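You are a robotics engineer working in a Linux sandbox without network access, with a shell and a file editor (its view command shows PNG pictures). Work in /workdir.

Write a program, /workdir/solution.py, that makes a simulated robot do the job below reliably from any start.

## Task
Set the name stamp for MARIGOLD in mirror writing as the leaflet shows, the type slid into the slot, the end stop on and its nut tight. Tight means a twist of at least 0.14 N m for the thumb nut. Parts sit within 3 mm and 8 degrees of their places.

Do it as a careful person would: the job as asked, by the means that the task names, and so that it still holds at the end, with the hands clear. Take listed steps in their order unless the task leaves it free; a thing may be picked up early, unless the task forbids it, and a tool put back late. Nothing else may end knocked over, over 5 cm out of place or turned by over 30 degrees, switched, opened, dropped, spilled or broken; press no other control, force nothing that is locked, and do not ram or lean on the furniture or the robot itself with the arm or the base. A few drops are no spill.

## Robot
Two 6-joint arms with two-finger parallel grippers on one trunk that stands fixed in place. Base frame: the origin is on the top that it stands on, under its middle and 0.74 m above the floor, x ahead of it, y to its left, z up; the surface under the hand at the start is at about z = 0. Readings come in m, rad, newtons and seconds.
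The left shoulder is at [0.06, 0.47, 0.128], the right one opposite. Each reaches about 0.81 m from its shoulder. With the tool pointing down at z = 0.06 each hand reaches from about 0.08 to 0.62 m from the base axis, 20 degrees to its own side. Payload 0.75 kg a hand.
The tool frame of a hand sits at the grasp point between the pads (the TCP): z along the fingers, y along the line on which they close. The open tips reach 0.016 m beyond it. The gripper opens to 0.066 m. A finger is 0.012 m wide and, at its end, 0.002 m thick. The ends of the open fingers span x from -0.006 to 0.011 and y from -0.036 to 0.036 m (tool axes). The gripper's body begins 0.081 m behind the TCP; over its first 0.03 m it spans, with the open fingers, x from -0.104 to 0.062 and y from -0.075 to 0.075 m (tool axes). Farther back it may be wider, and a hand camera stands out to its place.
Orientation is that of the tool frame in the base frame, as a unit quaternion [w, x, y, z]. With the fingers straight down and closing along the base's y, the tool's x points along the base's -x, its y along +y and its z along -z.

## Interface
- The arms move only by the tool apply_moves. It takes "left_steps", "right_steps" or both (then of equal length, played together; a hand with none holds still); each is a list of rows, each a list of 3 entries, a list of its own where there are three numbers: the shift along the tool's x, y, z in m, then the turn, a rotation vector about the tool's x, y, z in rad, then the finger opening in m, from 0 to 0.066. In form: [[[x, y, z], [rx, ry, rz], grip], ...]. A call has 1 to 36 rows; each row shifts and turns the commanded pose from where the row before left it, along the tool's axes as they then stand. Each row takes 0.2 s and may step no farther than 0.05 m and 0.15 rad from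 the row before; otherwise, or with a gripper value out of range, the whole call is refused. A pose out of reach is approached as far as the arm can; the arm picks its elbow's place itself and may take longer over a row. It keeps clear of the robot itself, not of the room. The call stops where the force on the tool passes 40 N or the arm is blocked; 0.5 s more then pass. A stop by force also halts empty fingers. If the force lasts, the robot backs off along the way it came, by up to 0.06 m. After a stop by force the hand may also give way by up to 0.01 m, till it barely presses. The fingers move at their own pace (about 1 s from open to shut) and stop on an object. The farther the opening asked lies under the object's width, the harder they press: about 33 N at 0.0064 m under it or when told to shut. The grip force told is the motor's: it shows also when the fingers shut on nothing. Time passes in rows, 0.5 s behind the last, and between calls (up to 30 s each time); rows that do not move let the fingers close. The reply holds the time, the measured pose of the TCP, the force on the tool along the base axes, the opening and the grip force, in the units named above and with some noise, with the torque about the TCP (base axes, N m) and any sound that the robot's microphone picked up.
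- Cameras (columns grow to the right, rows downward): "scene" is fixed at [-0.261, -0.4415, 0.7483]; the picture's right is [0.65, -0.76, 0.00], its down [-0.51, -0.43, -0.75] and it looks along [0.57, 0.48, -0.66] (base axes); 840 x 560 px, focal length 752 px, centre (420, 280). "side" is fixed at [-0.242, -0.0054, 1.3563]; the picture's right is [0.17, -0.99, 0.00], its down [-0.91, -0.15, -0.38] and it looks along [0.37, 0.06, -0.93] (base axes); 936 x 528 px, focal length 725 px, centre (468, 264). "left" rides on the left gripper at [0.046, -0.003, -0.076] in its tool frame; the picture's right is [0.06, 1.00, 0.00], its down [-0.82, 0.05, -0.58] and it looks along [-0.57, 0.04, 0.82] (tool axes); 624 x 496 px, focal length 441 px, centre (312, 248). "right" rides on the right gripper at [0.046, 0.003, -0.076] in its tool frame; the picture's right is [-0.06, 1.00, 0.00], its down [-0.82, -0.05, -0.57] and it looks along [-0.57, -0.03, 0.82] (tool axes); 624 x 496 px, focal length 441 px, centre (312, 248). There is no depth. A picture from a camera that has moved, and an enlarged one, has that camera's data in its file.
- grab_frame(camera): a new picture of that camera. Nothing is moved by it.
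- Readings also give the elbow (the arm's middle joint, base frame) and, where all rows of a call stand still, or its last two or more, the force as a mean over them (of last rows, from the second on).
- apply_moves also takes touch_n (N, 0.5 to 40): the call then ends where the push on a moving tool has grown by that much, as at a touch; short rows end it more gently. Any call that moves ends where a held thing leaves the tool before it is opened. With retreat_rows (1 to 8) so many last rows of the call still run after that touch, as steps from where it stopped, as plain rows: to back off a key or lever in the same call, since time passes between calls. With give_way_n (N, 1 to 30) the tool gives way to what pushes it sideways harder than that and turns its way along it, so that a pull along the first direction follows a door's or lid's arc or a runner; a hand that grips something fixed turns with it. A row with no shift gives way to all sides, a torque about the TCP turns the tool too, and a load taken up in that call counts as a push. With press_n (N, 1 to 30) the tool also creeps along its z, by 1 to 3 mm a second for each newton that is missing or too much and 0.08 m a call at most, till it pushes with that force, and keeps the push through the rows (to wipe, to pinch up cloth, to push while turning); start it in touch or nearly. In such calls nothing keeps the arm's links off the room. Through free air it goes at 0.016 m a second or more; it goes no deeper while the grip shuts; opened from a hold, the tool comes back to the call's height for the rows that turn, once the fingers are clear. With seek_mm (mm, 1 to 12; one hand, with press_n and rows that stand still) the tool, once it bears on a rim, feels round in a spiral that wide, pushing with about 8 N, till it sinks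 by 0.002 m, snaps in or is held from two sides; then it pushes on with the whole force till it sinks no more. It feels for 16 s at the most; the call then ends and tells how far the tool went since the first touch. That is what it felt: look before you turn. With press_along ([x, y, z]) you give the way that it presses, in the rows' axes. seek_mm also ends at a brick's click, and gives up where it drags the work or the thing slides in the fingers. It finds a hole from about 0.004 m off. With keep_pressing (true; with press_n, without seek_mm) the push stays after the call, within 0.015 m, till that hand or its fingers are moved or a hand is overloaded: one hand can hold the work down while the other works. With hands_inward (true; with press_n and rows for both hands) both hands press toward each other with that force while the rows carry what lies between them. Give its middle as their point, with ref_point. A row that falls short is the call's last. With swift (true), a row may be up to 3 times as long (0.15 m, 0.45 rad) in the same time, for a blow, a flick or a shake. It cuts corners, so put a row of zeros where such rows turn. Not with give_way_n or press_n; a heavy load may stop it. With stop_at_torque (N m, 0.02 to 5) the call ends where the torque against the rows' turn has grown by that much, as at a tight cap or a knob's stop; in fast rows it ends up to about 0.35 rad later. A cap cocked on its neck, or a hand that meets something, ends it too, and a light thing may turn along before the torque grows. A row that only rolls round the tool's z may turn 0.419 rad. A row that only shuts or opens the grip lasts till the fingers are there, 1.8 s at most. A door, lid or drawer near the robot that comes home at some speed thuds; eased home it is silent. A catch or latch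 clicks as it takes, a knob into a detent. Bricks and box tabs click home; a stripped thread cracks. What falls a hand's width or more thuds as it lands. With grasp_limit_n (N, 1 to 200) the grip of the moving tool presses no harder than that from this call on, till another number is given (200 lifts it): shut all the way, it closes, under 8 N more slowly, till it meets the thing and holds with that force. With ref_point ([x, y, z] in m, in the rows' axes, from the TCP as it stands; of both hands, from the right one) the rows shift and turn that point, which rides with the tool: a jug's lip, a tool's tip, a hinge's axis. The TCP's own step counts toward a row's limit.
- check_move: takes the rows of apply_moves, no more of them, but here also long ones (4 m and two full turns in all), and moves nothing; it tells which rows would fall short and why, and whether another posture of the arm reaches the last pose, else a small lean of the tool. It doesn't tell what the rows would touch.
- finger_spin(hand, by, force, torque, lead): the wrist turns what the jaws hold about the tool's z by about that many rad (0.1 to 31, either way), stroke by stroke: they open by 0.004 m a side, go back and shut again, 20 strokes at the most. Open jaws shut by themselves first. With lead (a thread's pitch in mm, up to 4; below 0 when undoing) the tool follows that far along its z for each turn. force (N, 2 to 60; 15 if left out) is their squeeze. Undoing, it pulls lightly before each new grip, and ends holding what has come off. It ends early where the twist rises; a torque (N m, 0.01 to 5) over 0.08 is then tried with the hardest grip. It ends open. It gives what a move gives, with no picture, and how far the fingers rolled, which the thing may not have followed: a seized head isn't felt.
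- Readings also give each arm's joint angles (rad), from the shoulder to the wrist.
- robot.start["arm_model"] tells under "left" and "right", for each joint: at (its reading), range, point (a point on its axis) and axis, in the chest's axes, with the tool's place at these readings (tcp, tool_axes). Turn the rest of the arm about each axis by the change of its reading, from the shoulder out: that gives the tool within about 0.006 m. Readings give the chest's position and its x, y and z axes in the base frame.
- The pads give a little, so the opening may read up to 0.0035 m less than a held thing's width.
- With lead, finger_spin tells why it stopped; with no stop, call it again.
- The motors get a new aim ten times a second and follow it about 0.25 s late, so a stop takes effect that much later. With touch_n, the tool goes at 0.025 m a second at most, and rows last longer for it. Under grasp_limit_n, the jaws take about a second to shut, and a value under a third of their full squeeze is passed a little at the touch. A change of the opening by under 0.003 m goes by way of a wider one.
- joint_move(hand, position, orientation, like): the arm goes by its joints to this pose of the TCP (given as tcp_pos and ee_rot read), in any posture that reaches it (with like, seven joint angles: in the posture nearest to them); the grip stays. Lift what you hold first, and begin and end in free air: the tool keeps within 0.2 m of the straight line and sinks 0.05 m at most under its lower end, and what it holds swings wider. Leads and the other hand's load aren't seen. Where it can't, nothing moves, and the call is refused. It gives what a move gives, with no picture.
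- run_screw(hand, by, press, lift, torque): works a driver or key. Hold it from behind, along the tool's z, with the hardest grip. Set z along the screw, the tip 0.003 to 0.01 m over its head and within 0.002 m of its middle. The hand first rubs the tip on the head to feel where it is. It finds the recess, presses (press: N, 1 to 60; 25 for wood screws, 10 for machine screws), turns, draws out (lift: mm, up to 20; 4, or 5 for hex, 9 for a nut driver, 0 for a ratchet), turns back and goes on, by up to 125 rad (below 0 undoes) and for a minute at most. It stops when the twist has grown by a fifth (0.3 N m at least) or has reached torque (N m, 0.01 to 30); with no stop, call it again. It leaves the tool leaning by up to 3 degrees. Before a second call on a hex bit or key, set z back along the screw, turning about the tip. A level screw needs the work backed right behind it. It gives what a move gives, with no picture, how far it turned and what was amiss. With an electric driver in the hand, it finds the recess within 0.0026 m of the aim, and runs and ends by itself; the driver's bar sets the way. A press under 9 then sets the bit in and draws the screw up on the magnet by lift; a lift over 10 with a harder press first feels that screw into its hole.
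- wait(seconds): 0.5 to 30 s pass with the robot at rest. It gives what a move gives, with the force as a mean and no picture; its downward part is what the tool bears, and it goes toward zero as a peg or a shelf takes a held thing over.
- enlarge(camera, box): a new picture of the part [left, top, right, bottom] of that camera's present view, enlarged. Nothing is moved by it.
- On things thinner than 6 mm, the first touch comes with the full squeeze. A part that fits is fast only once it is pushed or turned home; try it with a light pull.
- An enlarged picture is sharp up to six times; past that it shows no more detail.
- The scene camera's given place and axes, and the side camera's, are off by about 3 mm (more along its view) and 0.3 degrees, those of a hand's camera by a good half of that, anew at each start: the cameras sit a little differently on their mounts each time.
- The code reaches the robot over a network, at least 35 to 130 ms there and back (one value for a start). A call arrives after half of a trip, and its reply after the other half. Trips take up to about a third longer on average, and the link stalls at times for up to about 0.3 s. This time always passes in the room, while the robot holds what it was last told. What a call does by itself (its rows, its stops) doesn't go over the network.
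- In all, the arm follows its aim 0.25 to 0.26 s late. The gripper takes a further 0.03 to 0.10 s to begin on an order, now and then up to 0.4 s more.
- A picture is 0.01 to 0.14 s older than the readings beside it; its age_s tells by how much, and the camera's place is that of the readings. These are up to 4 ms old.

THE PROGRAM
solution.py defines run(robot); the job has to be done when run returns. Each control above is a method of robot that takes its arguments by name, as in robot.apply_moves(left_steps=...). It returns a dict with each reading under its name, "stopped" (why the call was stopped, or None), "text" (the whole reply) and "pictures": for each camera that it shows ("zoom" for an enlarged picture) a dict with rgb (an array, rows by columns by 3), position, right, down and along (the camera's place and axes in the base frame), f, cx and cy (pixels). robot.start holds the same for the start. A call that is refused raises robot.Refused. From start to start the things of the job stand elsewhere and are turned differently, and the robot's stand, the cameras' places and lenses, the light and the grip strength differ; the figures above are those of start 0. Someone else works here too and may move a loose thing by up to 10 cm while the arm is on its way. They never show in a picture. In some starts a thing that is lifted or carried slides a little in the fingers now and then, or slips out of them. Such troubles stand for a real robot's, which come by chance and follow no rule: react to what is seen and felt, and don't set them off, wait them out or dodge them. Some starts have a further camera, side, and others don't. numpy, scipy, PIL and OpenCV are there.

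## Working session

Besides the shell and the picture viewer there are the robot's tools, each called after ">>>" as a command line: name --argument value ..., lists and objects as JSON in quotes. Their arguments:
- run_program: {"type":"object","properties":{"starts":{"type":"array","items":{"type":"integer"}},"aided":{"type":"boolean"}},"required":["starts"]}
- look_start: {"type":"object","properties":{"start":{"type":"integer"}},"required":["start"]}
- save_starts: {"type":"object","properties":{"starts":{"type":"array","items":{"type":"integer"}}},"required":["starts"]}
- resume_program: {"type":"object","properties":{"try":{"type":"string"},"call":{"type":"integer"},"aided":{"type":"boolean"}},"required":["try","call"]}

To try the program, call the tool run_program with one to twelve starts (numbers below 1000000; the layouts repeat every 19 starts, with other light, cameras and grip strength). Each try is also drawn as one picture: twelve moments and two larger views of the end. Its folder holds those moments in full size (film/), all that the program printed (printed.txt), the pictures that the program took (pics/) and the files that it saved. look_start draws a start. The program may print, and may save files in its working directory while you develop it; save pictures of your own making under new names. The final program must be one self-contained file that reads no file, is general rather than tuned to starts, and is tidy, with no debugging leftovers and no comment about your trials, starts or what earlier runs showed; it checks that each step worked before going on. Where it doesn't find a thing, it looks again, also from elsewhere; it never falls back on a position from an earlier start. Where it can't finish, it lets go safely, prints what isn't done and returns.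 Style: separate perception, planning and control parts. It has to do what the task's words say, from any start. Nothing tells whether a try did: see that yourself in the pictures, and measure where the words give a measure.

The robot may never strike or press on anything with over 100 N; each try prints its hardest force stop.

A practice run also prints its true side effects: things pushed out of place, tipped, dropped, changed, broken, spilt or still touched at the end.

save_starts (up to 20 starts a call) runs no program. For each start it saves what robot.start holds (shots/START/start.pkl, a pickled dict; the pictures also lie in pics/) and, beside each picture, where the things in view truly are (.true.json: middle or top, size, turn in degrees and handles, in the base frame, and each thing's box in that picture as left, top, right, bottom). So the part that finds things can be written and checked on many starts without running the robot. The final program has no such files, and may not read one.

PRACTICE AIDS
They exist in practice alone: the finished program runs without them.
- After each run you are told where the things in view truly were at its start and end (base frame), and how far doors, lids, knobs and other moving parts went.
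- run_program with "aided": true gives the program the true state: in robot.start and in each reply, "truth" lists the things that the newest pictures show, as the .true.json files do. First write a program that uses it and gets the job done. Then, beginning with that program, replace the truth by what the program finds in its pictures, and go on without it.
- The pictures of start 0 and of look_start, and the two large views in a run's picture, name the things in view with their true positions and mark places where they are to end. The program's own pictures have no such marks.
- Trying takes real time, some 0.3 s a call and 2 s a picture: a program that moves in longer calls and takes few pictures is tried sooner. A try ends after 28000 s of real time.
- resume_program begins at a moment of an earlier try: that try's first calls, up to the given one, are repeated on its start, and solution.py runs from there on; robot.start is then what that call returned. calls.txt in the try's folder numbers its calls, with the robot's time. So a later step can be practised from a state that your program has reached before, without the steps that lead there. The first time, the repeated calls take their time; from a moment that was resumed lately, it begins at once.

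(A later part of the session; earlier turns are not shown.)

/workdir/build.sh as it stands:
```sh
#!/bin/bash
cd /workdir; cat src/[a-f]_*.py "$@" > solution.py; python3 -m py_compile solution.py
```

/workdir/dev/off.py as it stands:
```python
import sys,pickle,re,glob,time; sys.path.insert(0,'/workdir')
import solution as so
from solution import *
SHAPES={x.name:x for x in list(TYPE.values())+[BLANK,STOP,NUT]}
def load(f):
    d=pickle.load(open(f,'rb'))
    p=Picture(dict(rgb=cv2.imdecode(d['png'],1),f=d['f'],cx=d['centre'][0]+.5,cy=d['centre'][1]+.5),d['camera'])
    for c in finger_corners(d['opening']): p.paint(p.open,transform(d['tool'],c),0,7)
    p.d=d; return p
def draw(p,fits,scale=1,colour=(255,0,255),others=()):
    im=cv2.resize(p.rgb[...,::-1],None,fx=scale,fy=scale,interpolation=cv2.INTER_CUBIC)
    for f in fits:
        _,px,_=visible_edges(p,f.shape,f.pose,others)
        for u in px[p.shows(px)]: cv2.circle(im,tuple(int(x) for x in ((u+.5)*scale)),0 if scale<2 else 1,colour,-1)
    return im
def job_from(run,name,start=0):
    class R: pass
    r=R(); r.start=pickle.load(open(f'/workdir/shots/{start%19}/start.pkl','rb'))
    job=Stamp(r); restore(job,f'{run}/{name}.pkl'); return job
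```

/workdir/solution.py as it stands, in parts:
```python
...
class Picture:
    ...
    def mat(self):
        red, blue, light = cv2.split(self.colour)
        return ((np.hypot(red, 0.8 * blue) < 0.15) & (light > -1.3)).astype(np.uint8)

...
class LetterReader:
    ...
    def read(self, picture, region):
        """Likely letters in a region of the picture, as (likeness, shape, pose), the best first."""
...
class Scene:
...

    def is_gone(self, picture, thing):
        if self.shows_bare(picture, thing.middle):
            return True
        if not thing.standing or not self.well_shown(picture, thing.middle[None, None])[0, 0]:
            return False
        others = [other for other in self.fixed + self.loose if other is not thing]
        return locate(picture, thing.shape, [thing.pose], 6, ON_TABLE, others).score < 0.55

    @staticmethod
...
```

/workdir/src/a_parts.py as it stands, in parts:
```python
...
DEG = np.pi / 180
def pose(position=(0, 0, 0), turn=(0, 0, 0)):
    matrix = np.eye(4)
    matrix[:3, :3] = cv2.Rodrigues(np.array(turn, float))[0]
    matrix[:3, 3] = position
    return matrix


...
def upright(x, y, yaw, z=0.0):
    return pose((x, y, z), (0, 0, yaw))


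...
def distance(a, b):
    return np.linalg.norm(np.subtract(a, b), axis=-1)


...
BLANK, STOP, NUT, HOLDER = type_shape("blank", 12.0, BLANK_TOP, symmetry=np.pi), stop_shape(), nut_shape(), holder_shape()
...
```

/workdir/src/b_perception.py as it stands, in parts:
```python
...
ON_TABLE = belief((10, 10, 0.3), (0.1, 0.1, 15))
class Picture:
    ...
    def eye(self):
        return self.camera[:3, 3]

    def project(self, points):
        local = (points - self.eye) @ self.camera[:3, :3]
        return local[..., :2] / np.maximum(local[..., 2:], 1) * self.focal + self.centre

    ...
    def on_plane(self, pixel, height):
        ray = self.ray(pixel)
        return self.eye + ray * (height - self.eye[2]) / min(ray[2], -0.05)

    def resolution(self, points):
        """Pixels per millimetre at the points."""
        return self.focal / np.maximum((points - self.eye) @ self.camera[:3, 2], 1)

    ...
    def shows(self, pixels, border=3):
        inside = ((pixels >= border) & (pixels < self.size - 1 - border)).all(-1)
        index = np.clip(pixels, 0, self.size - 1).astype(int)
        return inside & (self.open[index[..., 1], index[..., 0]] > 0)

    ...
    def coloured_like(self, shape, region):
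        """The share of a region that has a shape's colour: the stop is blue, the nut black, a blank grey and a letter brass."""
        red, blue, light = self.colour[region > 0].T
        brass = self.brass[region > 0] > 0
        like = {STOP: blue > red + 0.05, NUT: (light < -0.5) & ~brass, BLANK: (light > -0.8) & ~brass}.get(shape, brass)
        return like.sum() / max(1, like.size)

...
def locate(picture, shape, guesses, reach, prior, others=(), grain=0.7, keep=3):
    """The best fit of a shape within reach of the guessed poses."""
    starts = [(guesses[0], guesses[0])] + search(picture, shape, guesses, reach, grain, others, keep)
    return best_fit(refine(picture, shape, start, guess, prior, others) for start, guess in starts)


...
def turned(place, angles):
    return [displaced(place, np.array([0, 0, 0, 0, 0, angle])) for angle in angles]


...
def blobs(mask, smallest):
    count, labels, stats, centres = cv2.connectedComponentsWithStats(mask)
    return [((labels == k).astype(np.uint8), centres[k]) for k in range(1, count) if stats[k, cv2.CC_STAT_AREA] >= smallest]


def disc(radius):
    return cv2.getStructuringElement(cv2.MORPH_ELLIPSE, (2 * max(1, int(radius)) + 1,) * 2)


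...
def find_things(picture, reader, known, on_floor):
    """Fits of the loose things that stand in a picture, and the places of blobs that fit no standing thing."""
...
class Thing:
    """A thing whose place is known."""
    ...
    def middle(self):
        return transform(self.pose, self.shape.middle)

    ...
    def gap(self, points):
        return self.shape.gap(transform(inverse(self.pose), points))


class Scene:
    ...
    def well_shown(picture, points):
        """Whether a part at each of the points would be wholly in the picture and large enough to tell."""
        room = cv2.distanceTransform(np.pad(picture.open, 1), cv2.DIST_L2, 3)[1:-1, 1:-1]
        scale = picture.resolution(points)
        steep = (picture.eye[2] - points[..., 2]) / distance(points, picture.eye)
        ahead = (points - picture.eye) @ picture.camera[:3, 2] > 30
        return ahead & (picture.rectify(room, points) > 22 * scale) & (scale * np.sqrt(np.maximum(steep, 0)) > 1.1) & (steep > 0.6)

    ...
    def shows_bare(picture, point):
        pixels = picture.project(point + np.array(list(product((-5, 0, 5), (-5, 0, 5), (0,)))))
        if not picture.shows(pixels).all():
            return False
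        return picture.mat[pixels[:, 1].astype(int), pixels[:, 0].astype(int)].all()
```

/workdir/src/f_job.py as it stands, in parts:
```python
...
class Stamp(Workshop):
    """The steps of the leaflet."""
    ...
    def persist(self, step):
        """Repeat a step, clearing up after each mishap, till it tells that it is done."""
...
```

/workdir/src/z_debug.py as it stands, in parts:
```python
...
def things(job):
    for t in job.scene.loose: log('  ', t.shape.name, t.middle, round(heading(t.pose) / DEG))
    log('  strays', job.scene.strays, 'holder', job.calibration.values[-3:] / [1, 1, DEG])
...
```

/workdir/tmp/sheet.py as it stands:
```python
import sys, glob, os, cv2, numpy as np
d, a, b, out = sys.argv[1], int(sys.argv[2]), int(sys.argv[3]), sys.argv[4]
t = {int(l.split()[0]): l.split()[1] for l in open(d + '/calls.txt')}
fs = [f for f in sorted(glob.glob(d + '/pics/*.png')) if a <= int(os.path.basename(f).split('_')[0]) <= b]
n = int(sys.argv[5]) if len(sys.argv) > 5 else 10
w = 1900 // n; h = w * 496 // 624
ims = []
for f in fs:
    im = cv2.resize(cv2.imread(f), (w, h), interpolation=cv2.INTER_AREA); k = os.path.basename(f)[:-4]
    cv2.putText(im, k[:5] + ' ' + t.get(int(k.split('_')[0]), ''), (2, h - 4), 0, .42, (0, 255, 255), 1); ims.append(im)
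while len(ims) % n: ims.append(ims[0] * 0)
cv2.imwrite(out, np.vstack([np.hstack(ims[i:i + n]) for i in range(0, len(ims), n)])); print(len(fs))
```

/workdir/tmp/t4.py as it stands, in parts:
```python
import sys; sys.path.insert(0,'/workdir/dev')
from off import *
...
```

```bash
cd /workdir; cat > tmp/n1.py <<'E'
import sys, glob, json, cv2, numpy as np
d = 'runs/035_start145/pics/'
tiles = []
for f in sorted(glob.glob(d + '*_right.png')):
    k = int(f.split('/')[-1].split('_')[0])
    if k > 366: continue
    j = json.load(open(f[:-3] + 'json')); im = cv2.imread(f)
    p = np.array([.119, -.14, .011]) - j['position']
    z = p @ j['along']; u = j['f'] * (p @ j['right']) / z + j['cx']; v = j['f'] * (p @ j['down']) / z + j['cy']
    if z > 0 and 0 < u < 624 and 0 < v < 496:
        t = cv2.getRectSubPix(im, (120, 120), (float(u), float(v))); t = cv2.resize(t, (240, 240), interpolation=cv2.INTER_CUBIC)
        cv2.putText(t, str(k), (3, 15), 0, .5, (0, 255, 255), 1); tiles.append(t)
while len(tiles) % 7: tiles.append(tiles[0] * 0)
cv2.imwrite('tmp/m.png', np.vstack([np.hstack(tiles[i:i + 7]) for i in range(0, len(tiles), 7)]))
E
python3 tmp/n1.py
```

```text
(no output)
```

View /workdir/tmp/m.png

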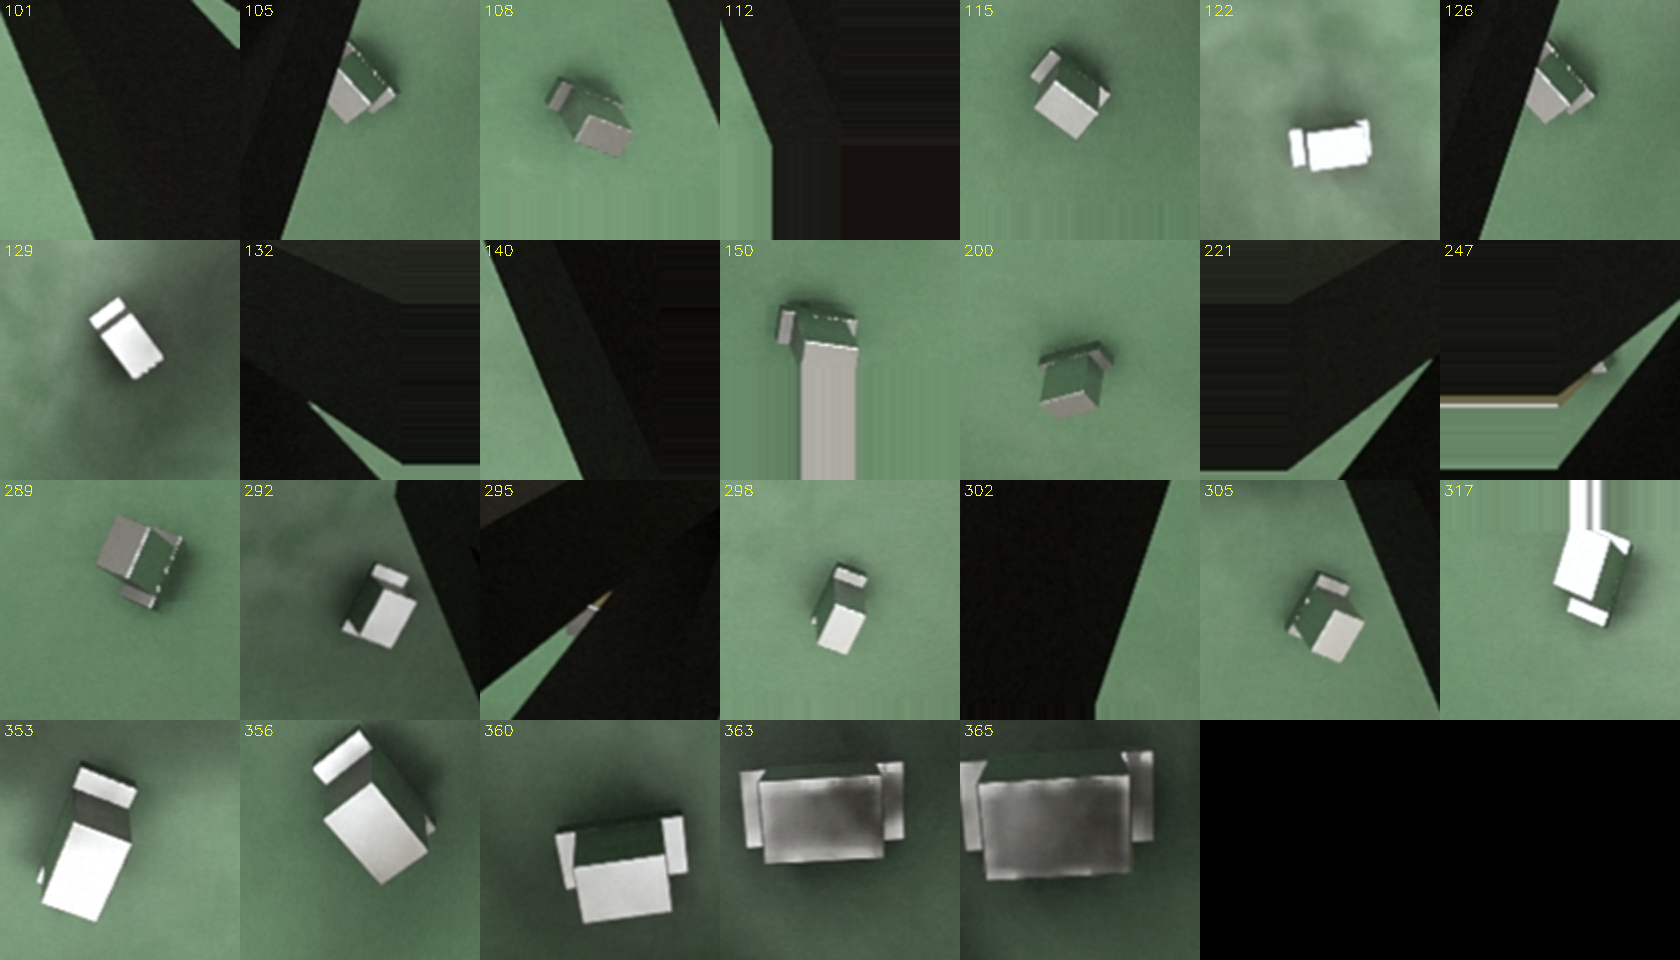

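```bash
cd /workdir; cat > src/x16.py <<'E'
def run(robot):
    stamp = Stamp(robot); stamp.persist(stamp.prepare); things(stamp)
E
./build.sh src/z_debug.py src/x16.py
```

```text
(no output)
```

>>> run_program --starts '[145]' --aided true

```text
start 145: the program ran to its end; ended at 159 s after 99 calls; force stops 0; side effects: none; picture: runs/036_start145/film.png
truly, at the start (base frame, m): blank spacer middle [0.294, 0.233, 0.011], turned 86.0 degrees; letter d type middle [0.253, -0.067, 0.013], turned 127.0 degrees; letter l type middle [0.14, 0.199, 0.013], turned -35.0 degrees; letter o type middle [0.252, 0.084, 0.013], turned 58.0 degrees; letter g type middle [0.216, 0.181, 0.013], turned -130.0 degrees; letter i type middle [0.274, -0.119, 0.013], turned 84.0 degrees; letter r type middle [0.416, -0.07, 0.013], turned -164.0 degrees; letter a type middle [0.303, -0.184, 0.013], turned -18.0 degrees; letter m type middle [0.238, 0.013, 0.013], turned -125.0 degrees; blank spacer middle [0.119, -0.14, 0.011], turned -116.0 degrees; end stop middle [0.353, 0.144, 0.01], turned 169.0 degrees; thumb nut middle [0.228, -0.143, 0.007], turned -19.0 degrees; letter e type middle [0.39, 0.23, 0.013], turned -87.0 degrees; type holder middle [0.335, -0.03, 0.021], turned -90.0 degrees; leaflet middle [0.553, 0.267, 0.133], turned -86.0 degrees; letter n type middle [0.39, -0.29, 0.013], turned -94.0 degrees
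truly, at the end (base frame, m): blank spacer middle [0.294, 0.233, 0.011], turned 86.0 degrees; letter d type middle [0.253, -0.067, 0.013], turned 127.0 degrees; letter l type middle [0.14, 0.199, 0.013], turned -35.0 degrees; letter o type middle [0.252, 0.084, 0.013], turned 58.0 degrees; letter g type middle [0.216, 0.181, 0.013], turned -130.0 degrees; letter i type middle [0.274, -0.119, 0.013], turned 84.0 degrees; letter r type middle [0.416, -0.07, 0.013], turned -164.0 degrees; letter a type middle [0.303, -0.184, 0.013], turned -18.0 degrees; letter m type middle [0.238, 0.013, 0.013], turned -125.0 degrees; blank spacer middle [0.119, -0.14, 0.011], turned -116.0 degrees; end stop middle [0.353, 0.144, 0.01], turned 169.0 degrees; thumb nut middle [0.228, -0.143, 0.007], turned -19.0 degrees; letter e type middle [0.39, 0.23, 0.013], turned -87.0 degrees; leaflet middle [0.553, 0.267, 0.133], turned -86.0 degrees; type holder middle [0.335, -0.03, 0.021], turned -90.0 degrees; letter n type middle [0.39, -0.29, 0.013], turned -94.0 degrees
```

```bash
cd /workdir; cat runs/036_start145/log.txt; ls runs/036_start145 | head -80; diff <(head -99 runs/035_start145/calls.txt) runs/036_start145/calls.txt | head -20
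```

```text
[0] STEP g
[99] prepared 13 things A D E G I L M N O R blank end stop thumb nut [336.8 -29.1 -89.8]
[99]    letter L [138.3 198.5  12. ] -35
[99]    letter E [390.1 229.   12. ] -87
[99]    end stop [354.4 146.9   8.8] 169
[99]    letter R [418.3 -68.6  12. ] -164
[99]    letter A [ 305.9 -183.4   12. ] -18
[99]    letter I [ 276.3 -118.2   12. ] 85
[99]    thumb nut [ 231.1 -142.6    6.3] 0
[99]    letter N [ 393.5 -289.2   12. ] 88
[99]    blank [ 121.2 -139.9   10.5] 64
[99]    letter D [255.  -66.2  12. ] 128
[99]    letter M [239.8  13.   12. ] -126
[99]    letter O [253.5  84.   12. ] 58
[99]    letter G [217.7 181.8  12. ] -129
[99]   strays [array([ 460.5, -171.6,   10. ]), array([39.8,  5.6, 10. ]), array([ 68., 368.,  10.]), array([107.2, 380.2,  10. ]), array([452.2, 335.1,  10. ]), array([ 456.4, -294.8,   10. ]), array([504.2,  83.6,  10. ]), array([467.8, 256.5,  10. ]), array([478.9, 138.4,  10. ]), array([  93.3, -370.9,   10. ]), array([ -57.2, -429.2,   10. ]), array([ -5.1, -47.7,  10. ]), array([ 155.5, -428.6,   10. ]), array([ 453.9, -331. ,   10. ]), array([ 519.5, -435.2,   10. ]), array([ 132.3, -401.3,   10. ]), array([-37. ,  51.2,  10. ]), array([ 34.2, -28.4,  10. ])] holder [336.8 -29.1 -89.8]
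at_g.pkl
calls.txt
film
film.png
lags.pkl
log.txt
p001.jpg
p001.pkl
p002.jpg
p002.pkl
p003.jpg
p003.pkl
p004.jpg
p004.pkl
p005.jpg
p005.pkl
p006.jpg
p006.pkl
p007.jpg
p007.pkl
p008.jpg
p008.pkl
p009.jpg
p009.pkl
p010.jpg
p010.pkl
p011.jpg
p011.pkl
p012.jpg
p012.pkl
p013.jpg
p013.pkl
p014.jpg
p014.pkl
p015.jpg
p015.pkl
p016.jpg
p016.pkl
p017.jpg
p017.pkl
p018.jpg
p018.pkl
p019.jpg
p019.pkl
p020.jpg
p020.pkl
p021.jpg
p021.pkl
p022.jpg
p022.pkl
p023.jpg
p023.pkl
p024.jpg
p024.pkl
p025.jpg
p025.pkl
p026.jpg
p026.pkl
p027.jpg
p027.pkl
p028.jpg
p028.pkl
p029.jpg
p029.pkl
p030.jpg
p030.pkl
p031.jpg
p031.pkl
pics
printed.txt
solution.py
state.pkl
2,4c2,4
< 2 3.0 s joint_move
< 3 3.1 s grab_frame
< 4 3.2 s grab_frame
---
> 2 2.9 s joint_move
> 3 3.0 s grab_frame
> 4 3.1 s grab_frame
6,29c6,29
< 6 8.6 s apply_moves
< 7 8.6 s grab_frame
< 8 9.8 s joint_move
< 9 13.4 s apply_moves
< 10 13.5 s grab_frame
< 11 14.7 s joint_move
< 12 19.1 s apply_moves
< 13 19.2 s grab_frame
< 14 20.4 s joint_move
< 15 22.6 s apply_moves
< 16 22.7 s grab_frame
```

```bash
cd /workdir; cat > tmp/n2.py <<'E'
import sys; sys.path.insert(0, '/workdir/dev')
from off import *
run = '/workdir/runs/036_start145'
job = job_from(run, 'state', 145); sc = job.scene
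spot = np.array([294, 233, 10.]); tiles = []
for f in sorted(glob.glob(run + '/p*.pkl')):
    p = load(f); u = p.project(spot)
    if not p.shows(u[None])[0] or (spot - p.eye) @ p.camera[:3, 2] < 0: continue
    fit = locate(p, BLANK, turned(upright(294, 233, 0), np.arange(0, np.pi, 9 * DEG)), 9, ON_TABLE, sc.fixed)
    rest = (1 - p.mat) * p.open
    regs = []
    for region, c in blobs(cv2.morphologyEx(rest, cv2.MORPH_OPEN, disc(1)), 20):
        s = p.on_plane(c, 10)
        if distance(s, spot) < 30: regs.append((int(region.sum()), round(region.sum() / p.resolution(s) ** 2), round(p.coloured_like(BLANK, region), 2), (s - spot)[:2].round()))
    fits, strays = find_things(p, sc.reader, sc.fixed, sc.on_floor)
    print(f[-8:], f"res {p.resolution(spot):.2f} well {sc.well_shown(p, spot[None, None])[0, 0]} score {fit.score:.2f} seen {fit.seen:.2f}", fit.pose[:3, 3], regs, [(x.shape.name, round(x.score, 2)) for x in fits if distance(x.pose[:3, 3], spot) < 30], [s for s in strays if distance(s, spot) < 30])
    a = cv2.getRectSubPix(p.rgb[..., ::-1].copy(), (80, 80), tuple(map(float, u))); b = cv2.getRectSubPix(np.dstack([rest * 255] * 3), (80, 80), tuple(map(float, u)))
    t = cv2.resize(np.vstack([a, b]), None, fx=3, fy=3, interpolation=cv2.INTER_CUBIC); cv2.putText(t, f[-8:-4], (3, 15), 0, .5, (0, 255, 255)); tiles.append(t)
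cv2.imwrite('/workdir/tmp/m.png', np.hstack(tiles))
E
python3 tmp/n2.py
```

```text
p009.pkl res 1.62 well True score 0.86 seen 1.00 [293.2 233.   -0. ] [(996, 380, np.float64(1.0), array([-1.,  1.]))] [('blank', np.float64(0.87))] []
p011.pkl res 1.44 well True score 0.87 seen 1.00 [293.6 232.1  -0. ] [(751, 362, np.float64(1.0), array([ 0., -2.]))] [('blank', np.float64(0.87))] []
p015.pkl res 1.45 well True score 0.90 seen 1.00 [292.8 232.1  -0. ] [(125, 58, np.float64(0.0), array([0., 9.])), (753, 358, np.float64(1.0), array([-2., -2.]))] [('blank', np.float64(0.9))] []
p017.pkl res 1.46 well True score 0.96 seen 1.00 [292.9 232.4   0. ] [(788, 369, np.float64(1.0), array([-1., -1.]))] [('blank', np.float64(0.96))] []
p018.pkl res 1.14 well False score 0.88 seen 1.00 [299.1 224.1  -0. ] [(32, 24, np.float64(1.0), array([ 16., -17.])), (29, 21, np.float64(1.0), array([ -6., -16.])), (202, 159, np.float64(1.0), array([4., 7.]))] [('blank', np.float64(0.88))] []
p023.pkl res 1.50 well False score 0.88 seen 1.00 [294.2 231.    0.1] [(65, 27, np.float64(1.0), array([ 12., -13.])), (83, 34, np.float64(1.0), array([ -6., -14.])), (245, 122, np.float64(1.0), array([-3., 22.]))] [('blank', np.float64(0.88))] []
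p024.pkl res 1.20 well False score 0.82 seen 0.65 [295.1 230.7   0. ] [(24, 16, np.float64(1.0), array([ 12., -16.]))] [] []
```

View /workdir/tmp/m.png

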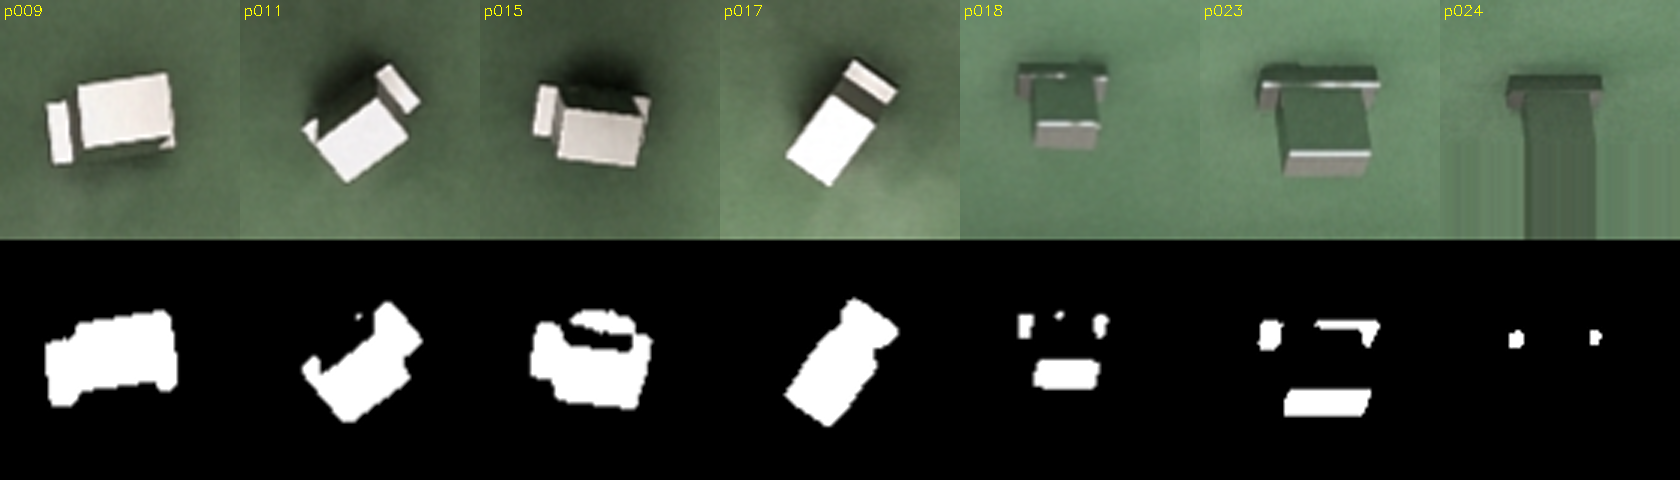

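```bash
cd /workdir; cat > tmp/n3.py <<'E'
import sys, os; sys.path.insert(0, '/workdir/dev')
from off import *
from multiprocessing import Pool
def one(run):
    start = int(run.split('start')[-1]); out = []
    job = job_from(run, 'state', start); sc = job.scene; calls = DBG['calls']
    extra = [Thing(BLANK, upright(293, 232.4, 86 * DEG))] if start == 145 else []
    rng = np.random.default_rng(0)
    for f in sorted(glob.glob(run + '/p*.pkl'))[4:]:
        p = load(f)
        if p.d['call'] > calls: break
        for t in sc.loose + extra:
            others = [o for o in sc.fixed + sc.loose if o is not t]
            if sc.shows_bare(p, t.middle):
                fit = locate(p, t.shape, [t.pose], 6, ON_TABLE, others)
                out.append(('there', start, f[-8:-4], t.shape.name, round(fit.score, 2), round(fit.seen, 2), round(float(p.resolution(t.middle)), 2), round(float(p.eye[2] / distance(p.eye, t.middle)), 2)))
            a = rng.uniform(0, 7); g = Thing(t.shape, pose(rng.uniform(15, 100) * np.array([np.cos(a), np.sin(a), 0])) @ t.pose)
            if sc.shows_bare(p, g.middle) and min(o.gap(g.middle[None])[0] for o in others) > 15:
                fit = locate(p, g.shape, [g.pose], 6, ON_TABLE, others + [t])
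                out.append(('ghost', start, f[-8:-4], t.shape.name, round(fit.score, 2), round(fit.seen, 2), round(float(p.resolution(t.middle)), 2), 0))
    return out
runs = [r for r in sorted(glob.glob('/workdir/runs/02[47]_*')) + ['/workdir/runs/036_start145'] if os.path.exists(r + '/state.pkl')]
with Pool(4) as pool: res = sum(pool.map(one, runs), [])
print(len(runs), 'runs')
for r in res:
    if r[0] == 'there': print(r)
g = np.array([r[4] for r in res if r[0] == 'ghost']); print(len(g), np.percentile(g, [50, 90, 95, 99, 100]), [(g > x).mean() for x in (.45, .5, .55, .6, .7)])
E
nproc; OMP_NUM_THREADS=1 timeout 560 python3 tmp/n3.py
```

```text
2
20 runs
('there', 110, 'p017', 'thumb nut', np.float64(0.08), np.float64(1.0), 0.99, 0.48)
('there', 110, 'p017', 'letter E', np.float64(0.16), np.float64(1.0), 1.15, 0.6)
('there', 110, 'p017', 'letter G', np.float64(0.26), np.float64(1.0), 1.2, 0.64)
('there', 112, 'p008', 'blank', np.float64(0.87), np.float64(1.0), 1.43, 0.65)
('there', 113, 'p017', 'thumb nut', np.float64(0.25), np.float64(1.0), 1.14, 0.59)
('there', 114, 'p006', 'blank', np.float64(0.9), np.float64(1.0), 1.21, 0.36)
('there', 115, 'p017', 'letter E', np.float64(0.17), np.float64(1.0), 1.07, 0.55)
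('there', 115, 'p017', 'letter G', np.float64(0.16), np.float64(1.0), 1.08, 0.56)
('there', 115, 'p017', 'letter A', np.float64(0.17), np.float64(0.9), 2.07, 0.96)
('there', 115, 'p017', 'thumb nut', np.float64(0.07), np.float64(1.0), 1.13, 0.58)
('there', 115, 'p017', 'blank', np.float64(0.08), np.float64(0.76), 2.13, 0.97)
('there', 116, 'p006', 'blank', np.float64(0.8), np.float64(1.0), 1.33, 0.4)
('there', 116, 'p024', 'blank', np.float64(0.82), np.float64(1.0), 1.75, 0.52)
('there', 117, 'p016', 'letter E', np.float64(0.24), np.float64(1.0), 1.15, 0.6)
('there', 117, 'p016', 'thumb nut', np.float64(0.21), np.float64(1.0), 1.18, 0.63)
('there', 117, 'p023', 'blank', np.float64(0.87), np.float64(1.0), 1.48, 0.64)
('there', 118, 'p026', 'blank', np.float64(0.81), np.float64(1.0), 1.58, 0.46)
('there', 118, 'p026', 'blank', np.float64(0.82), np.float64(0.93), 2.1, 0.64)
('there', 119, 'p006', 'blank', np.float64(0.89), np.float64(1.0), 1.08, 0.33)
('there', 119, 'p007', 'blank', np.float64(0.92), np.float64(1.0), 1.63, 0.51)
('there', 119, 'p019', 'letter G', np.float64(0.55), np.float64(1.0), 1.01, 0.48)
('there', 119, 'p019', 'thumb nut', np.float64(0.38), np.float64(1.0), 1.12, 0.53)
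('there', 120, 'p018', 'blank', np.float64(0.73), np.float64(1.0), 1.03, 0.51)
('there', 121, 'p023', 'blank', np.float64(0.73), np.float64(1.0), 1.41, 0.41)
('there', 122, 'p006', 'blank', np.float64(0.82), np.float64(1.0), 1.34, 0.41)
('there', 122, 'p017', 'letter M', np.float64(0.29), np.float64(1.0), 1.08, 0.54)
('there', 122, 'p017', 'letter G', np.float64(0.24), np.float64(1.0), 1.08, 0.55)
('there', 122, 'p017', 'letter E', np.float64(0.29), np.float64(1.0), 1.14, 0.6)
('there', 122, 'p017', 'blank', np.float64(0.29), np.float64(1.0), 1.32, 0.72)
('there', 122, 'p017', 'thumb nut', np.float64(0.23), np.float64(1.0), 1.32, 0.71)
('there', 123, 'p006', 'letter I', np.float64(0.47), np.float64(1.0), 0.94, 0.28)
('there', 123, 'p007', 'letter I', np.float64(0.44), np.float64(1.0), 1.36, 0.39)
('there', 123, 'p020', 'blank', np.float64(0.28), np.float64(1.0), 1.38, 0.72)
('there', 123, 'p020', 'letter G', np.float64(0.41), np.float64(1.0), 1.18, 0.57)
('there', 123, 'p026', 'blank', np.float64(0.81), np.float64(1.0), 1.5, 0.44)
('there', 125, 'p018', 'letter R', np.float64(0.26), np.float64(1.0), 1.11, 0.57)
('there', 125, 'p018', 'letter M', np.float64(0.35), np.float64(1.0), 1.22, 0.63)
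('there', 125, 'p018', 'thumb nut', np.float64(0.15), np.float64(1.0), 1.76, 0.88)
('there', 125, 'p018', 'letter G', np.float64(0.21), np.float64(0.99), 2.0, 0.87)
('there', 126, 'p019', 'end stop', np.float64(0.36), np.float64(1.0), 1.29, 0.71)
('there', 126, 'p024', 'blank', np.float64(0.71), np.float64(1.0), 1.5, 0.47)
('there', 127, 'p007', 'blank', np.float64(0.72), np.float64(1.0), 1.48, 0.46)
('there', 127, 'p018', 'letter L', np.float64(0.37), np.float64(1.0), 0.93, 0.45)
('there', 127, 'p018', 'letter E', np.float64(0.29), np.float64(1.0), 1.02, 0.49)
('there', 127, 'p018', 'letter G', np.float64(0.43), np.float64(1.0), 1.1, 0.54)
('there', 128, 'p006', 'blank', np.float64(0.88), np.float64(1.0), 1.1, 0.34)
('there', 128, 'p022', 'blank', np.float64(0.91), np.float64(0.83), 1.94, 0.61)
('there', 145, 'p008', 'blank', np.float64(0.88), np.float64(1.0), 1.42, 0.64)
('there', 145, 'p023', 'blank', np.float64(0.88), np.float64(1.0), 1.5, 0.47)
('there', 145, 'p024', 'blank', np.float64(0.82), np.float64(0.65), 1.21, 0.35)
1015 [0.1 0.3 0.3 0.4 0.7] [np.float64(0.005911330049261084), np.float64(0.0019704433497536944), np.float64(0.0009852216748768472), np.float64(0.0009852216748768472), np.float64(0.0)]
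```

```bash
cd /workdir; python3 tmp/sheet.py runs/035_start139 95 700 tmp/a.png 14; python3 tmp/sheet.py runs/035_start147 95 710 tmp/c.png 14
```

```text
171
173
```

View /workdir/tmp/a.png

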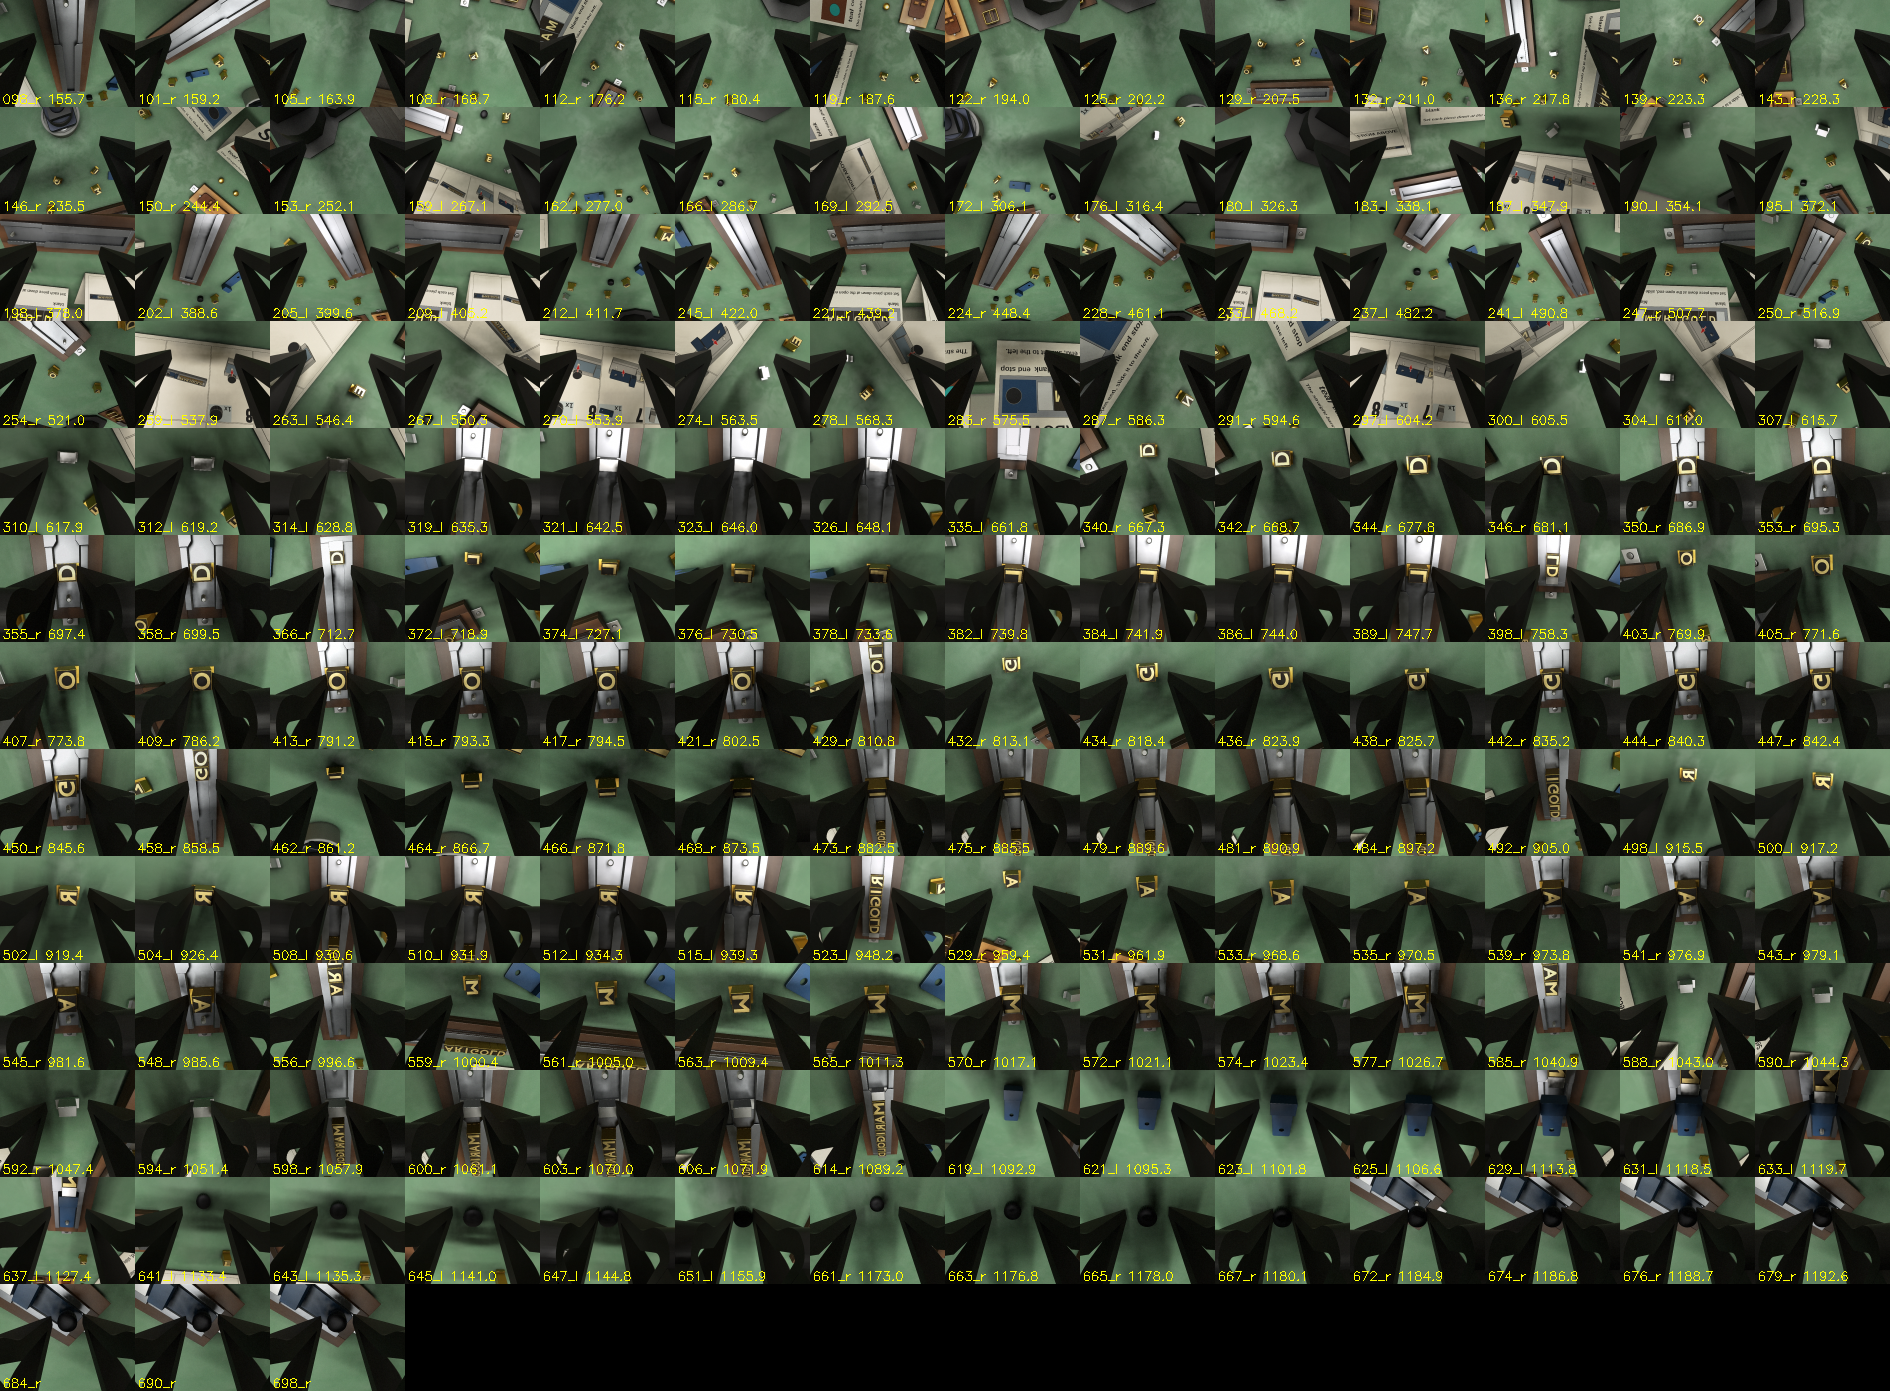

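View /workdir/tmp/c.png

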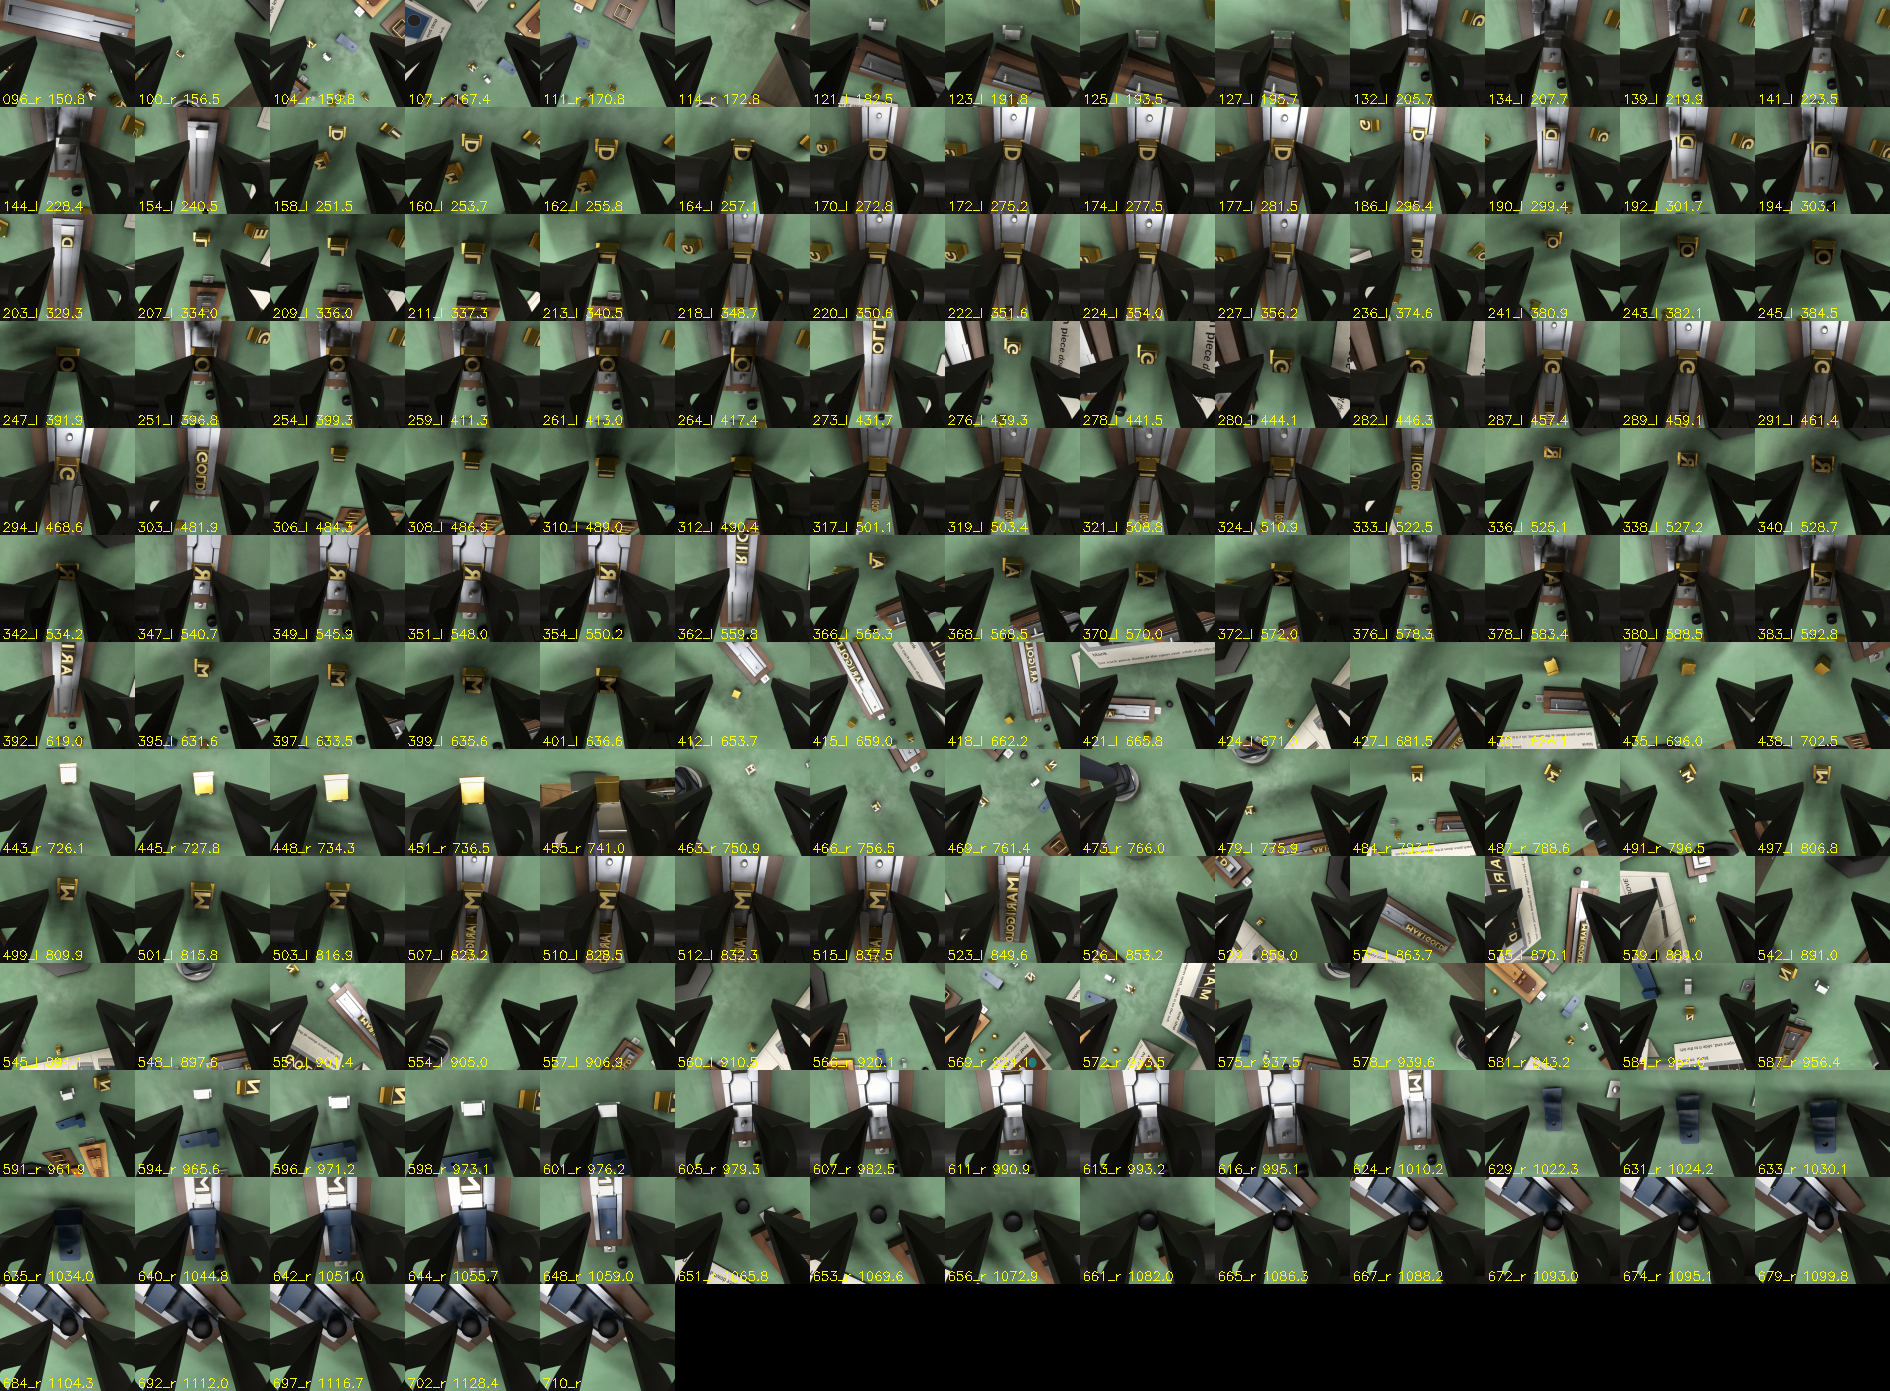

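```bash
cd /workdir; python3 - <<'E'
import glob
f = [x for x in glob.glob('src/[a-f]_*.py') if 'def is_gone' in open(x).read()][0]
s = open(f).read()
old = '''        if self.shows_bare(picture, thing.middle):
            return True
        if not thing.standing or not self.well_shown(picture, thing.middle[None, None])[0, 0]:
            return False
        others = [other for other in self.fixed + self.loose if other is not thing]
        return locate(picture, thing.shape, [thing.pose], 6, ON_TABLE, others).score < 0.55
'''
new = '''        """Whether a picture shows a thing's place without it; the edges decide, since a polished side mirrors the mat."""
        shown = self.shows_bare(picture, thing.middle) or (thing.standing and self.well_shown(picture, thing.middle[None, None])[0, 0])
        others = [other for other in self.fixed + self.loose if other is not thing]
        return shown and locate(picture, thing.shape, [thing.pose], 6, ON_TABLE, others).score < 0.55
'''
assert old in s
open(f, 'w').write(s.replace(old, new)); print(f)
E
./build.sh; grep -n -B3 -A3 "^# ====.*" solution.py | sed -n 1,5p >/dev/null; python3 - <<'E'
import re
s = open('/workdir/solution.py').read()
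print([s[:m.start()].count('\n') for m in re.finditer(r'\n\n\n\n', s)], max(map(len, s.split('\n'))))
E
tail -c 200 src/c_*.py | cat -A | tail -5; head -3 src/d_*.py | cat -A; ./build.sh src/z_debug.py
```

```text
src/b_perception.py
[991] 142
, 12) for y in (-54, -20, 20, 54)]$
    spheres += [(51, 0, -83, 14), (-48, 0, -112, 22), (-84, 0, -115, 28), (0, 0, -140, 32), (0, 0, -172, 32), (0, 0, -200, 36)]$
    return np.array(spheres, float)$
$
$
$
# ======================================================================================$
```

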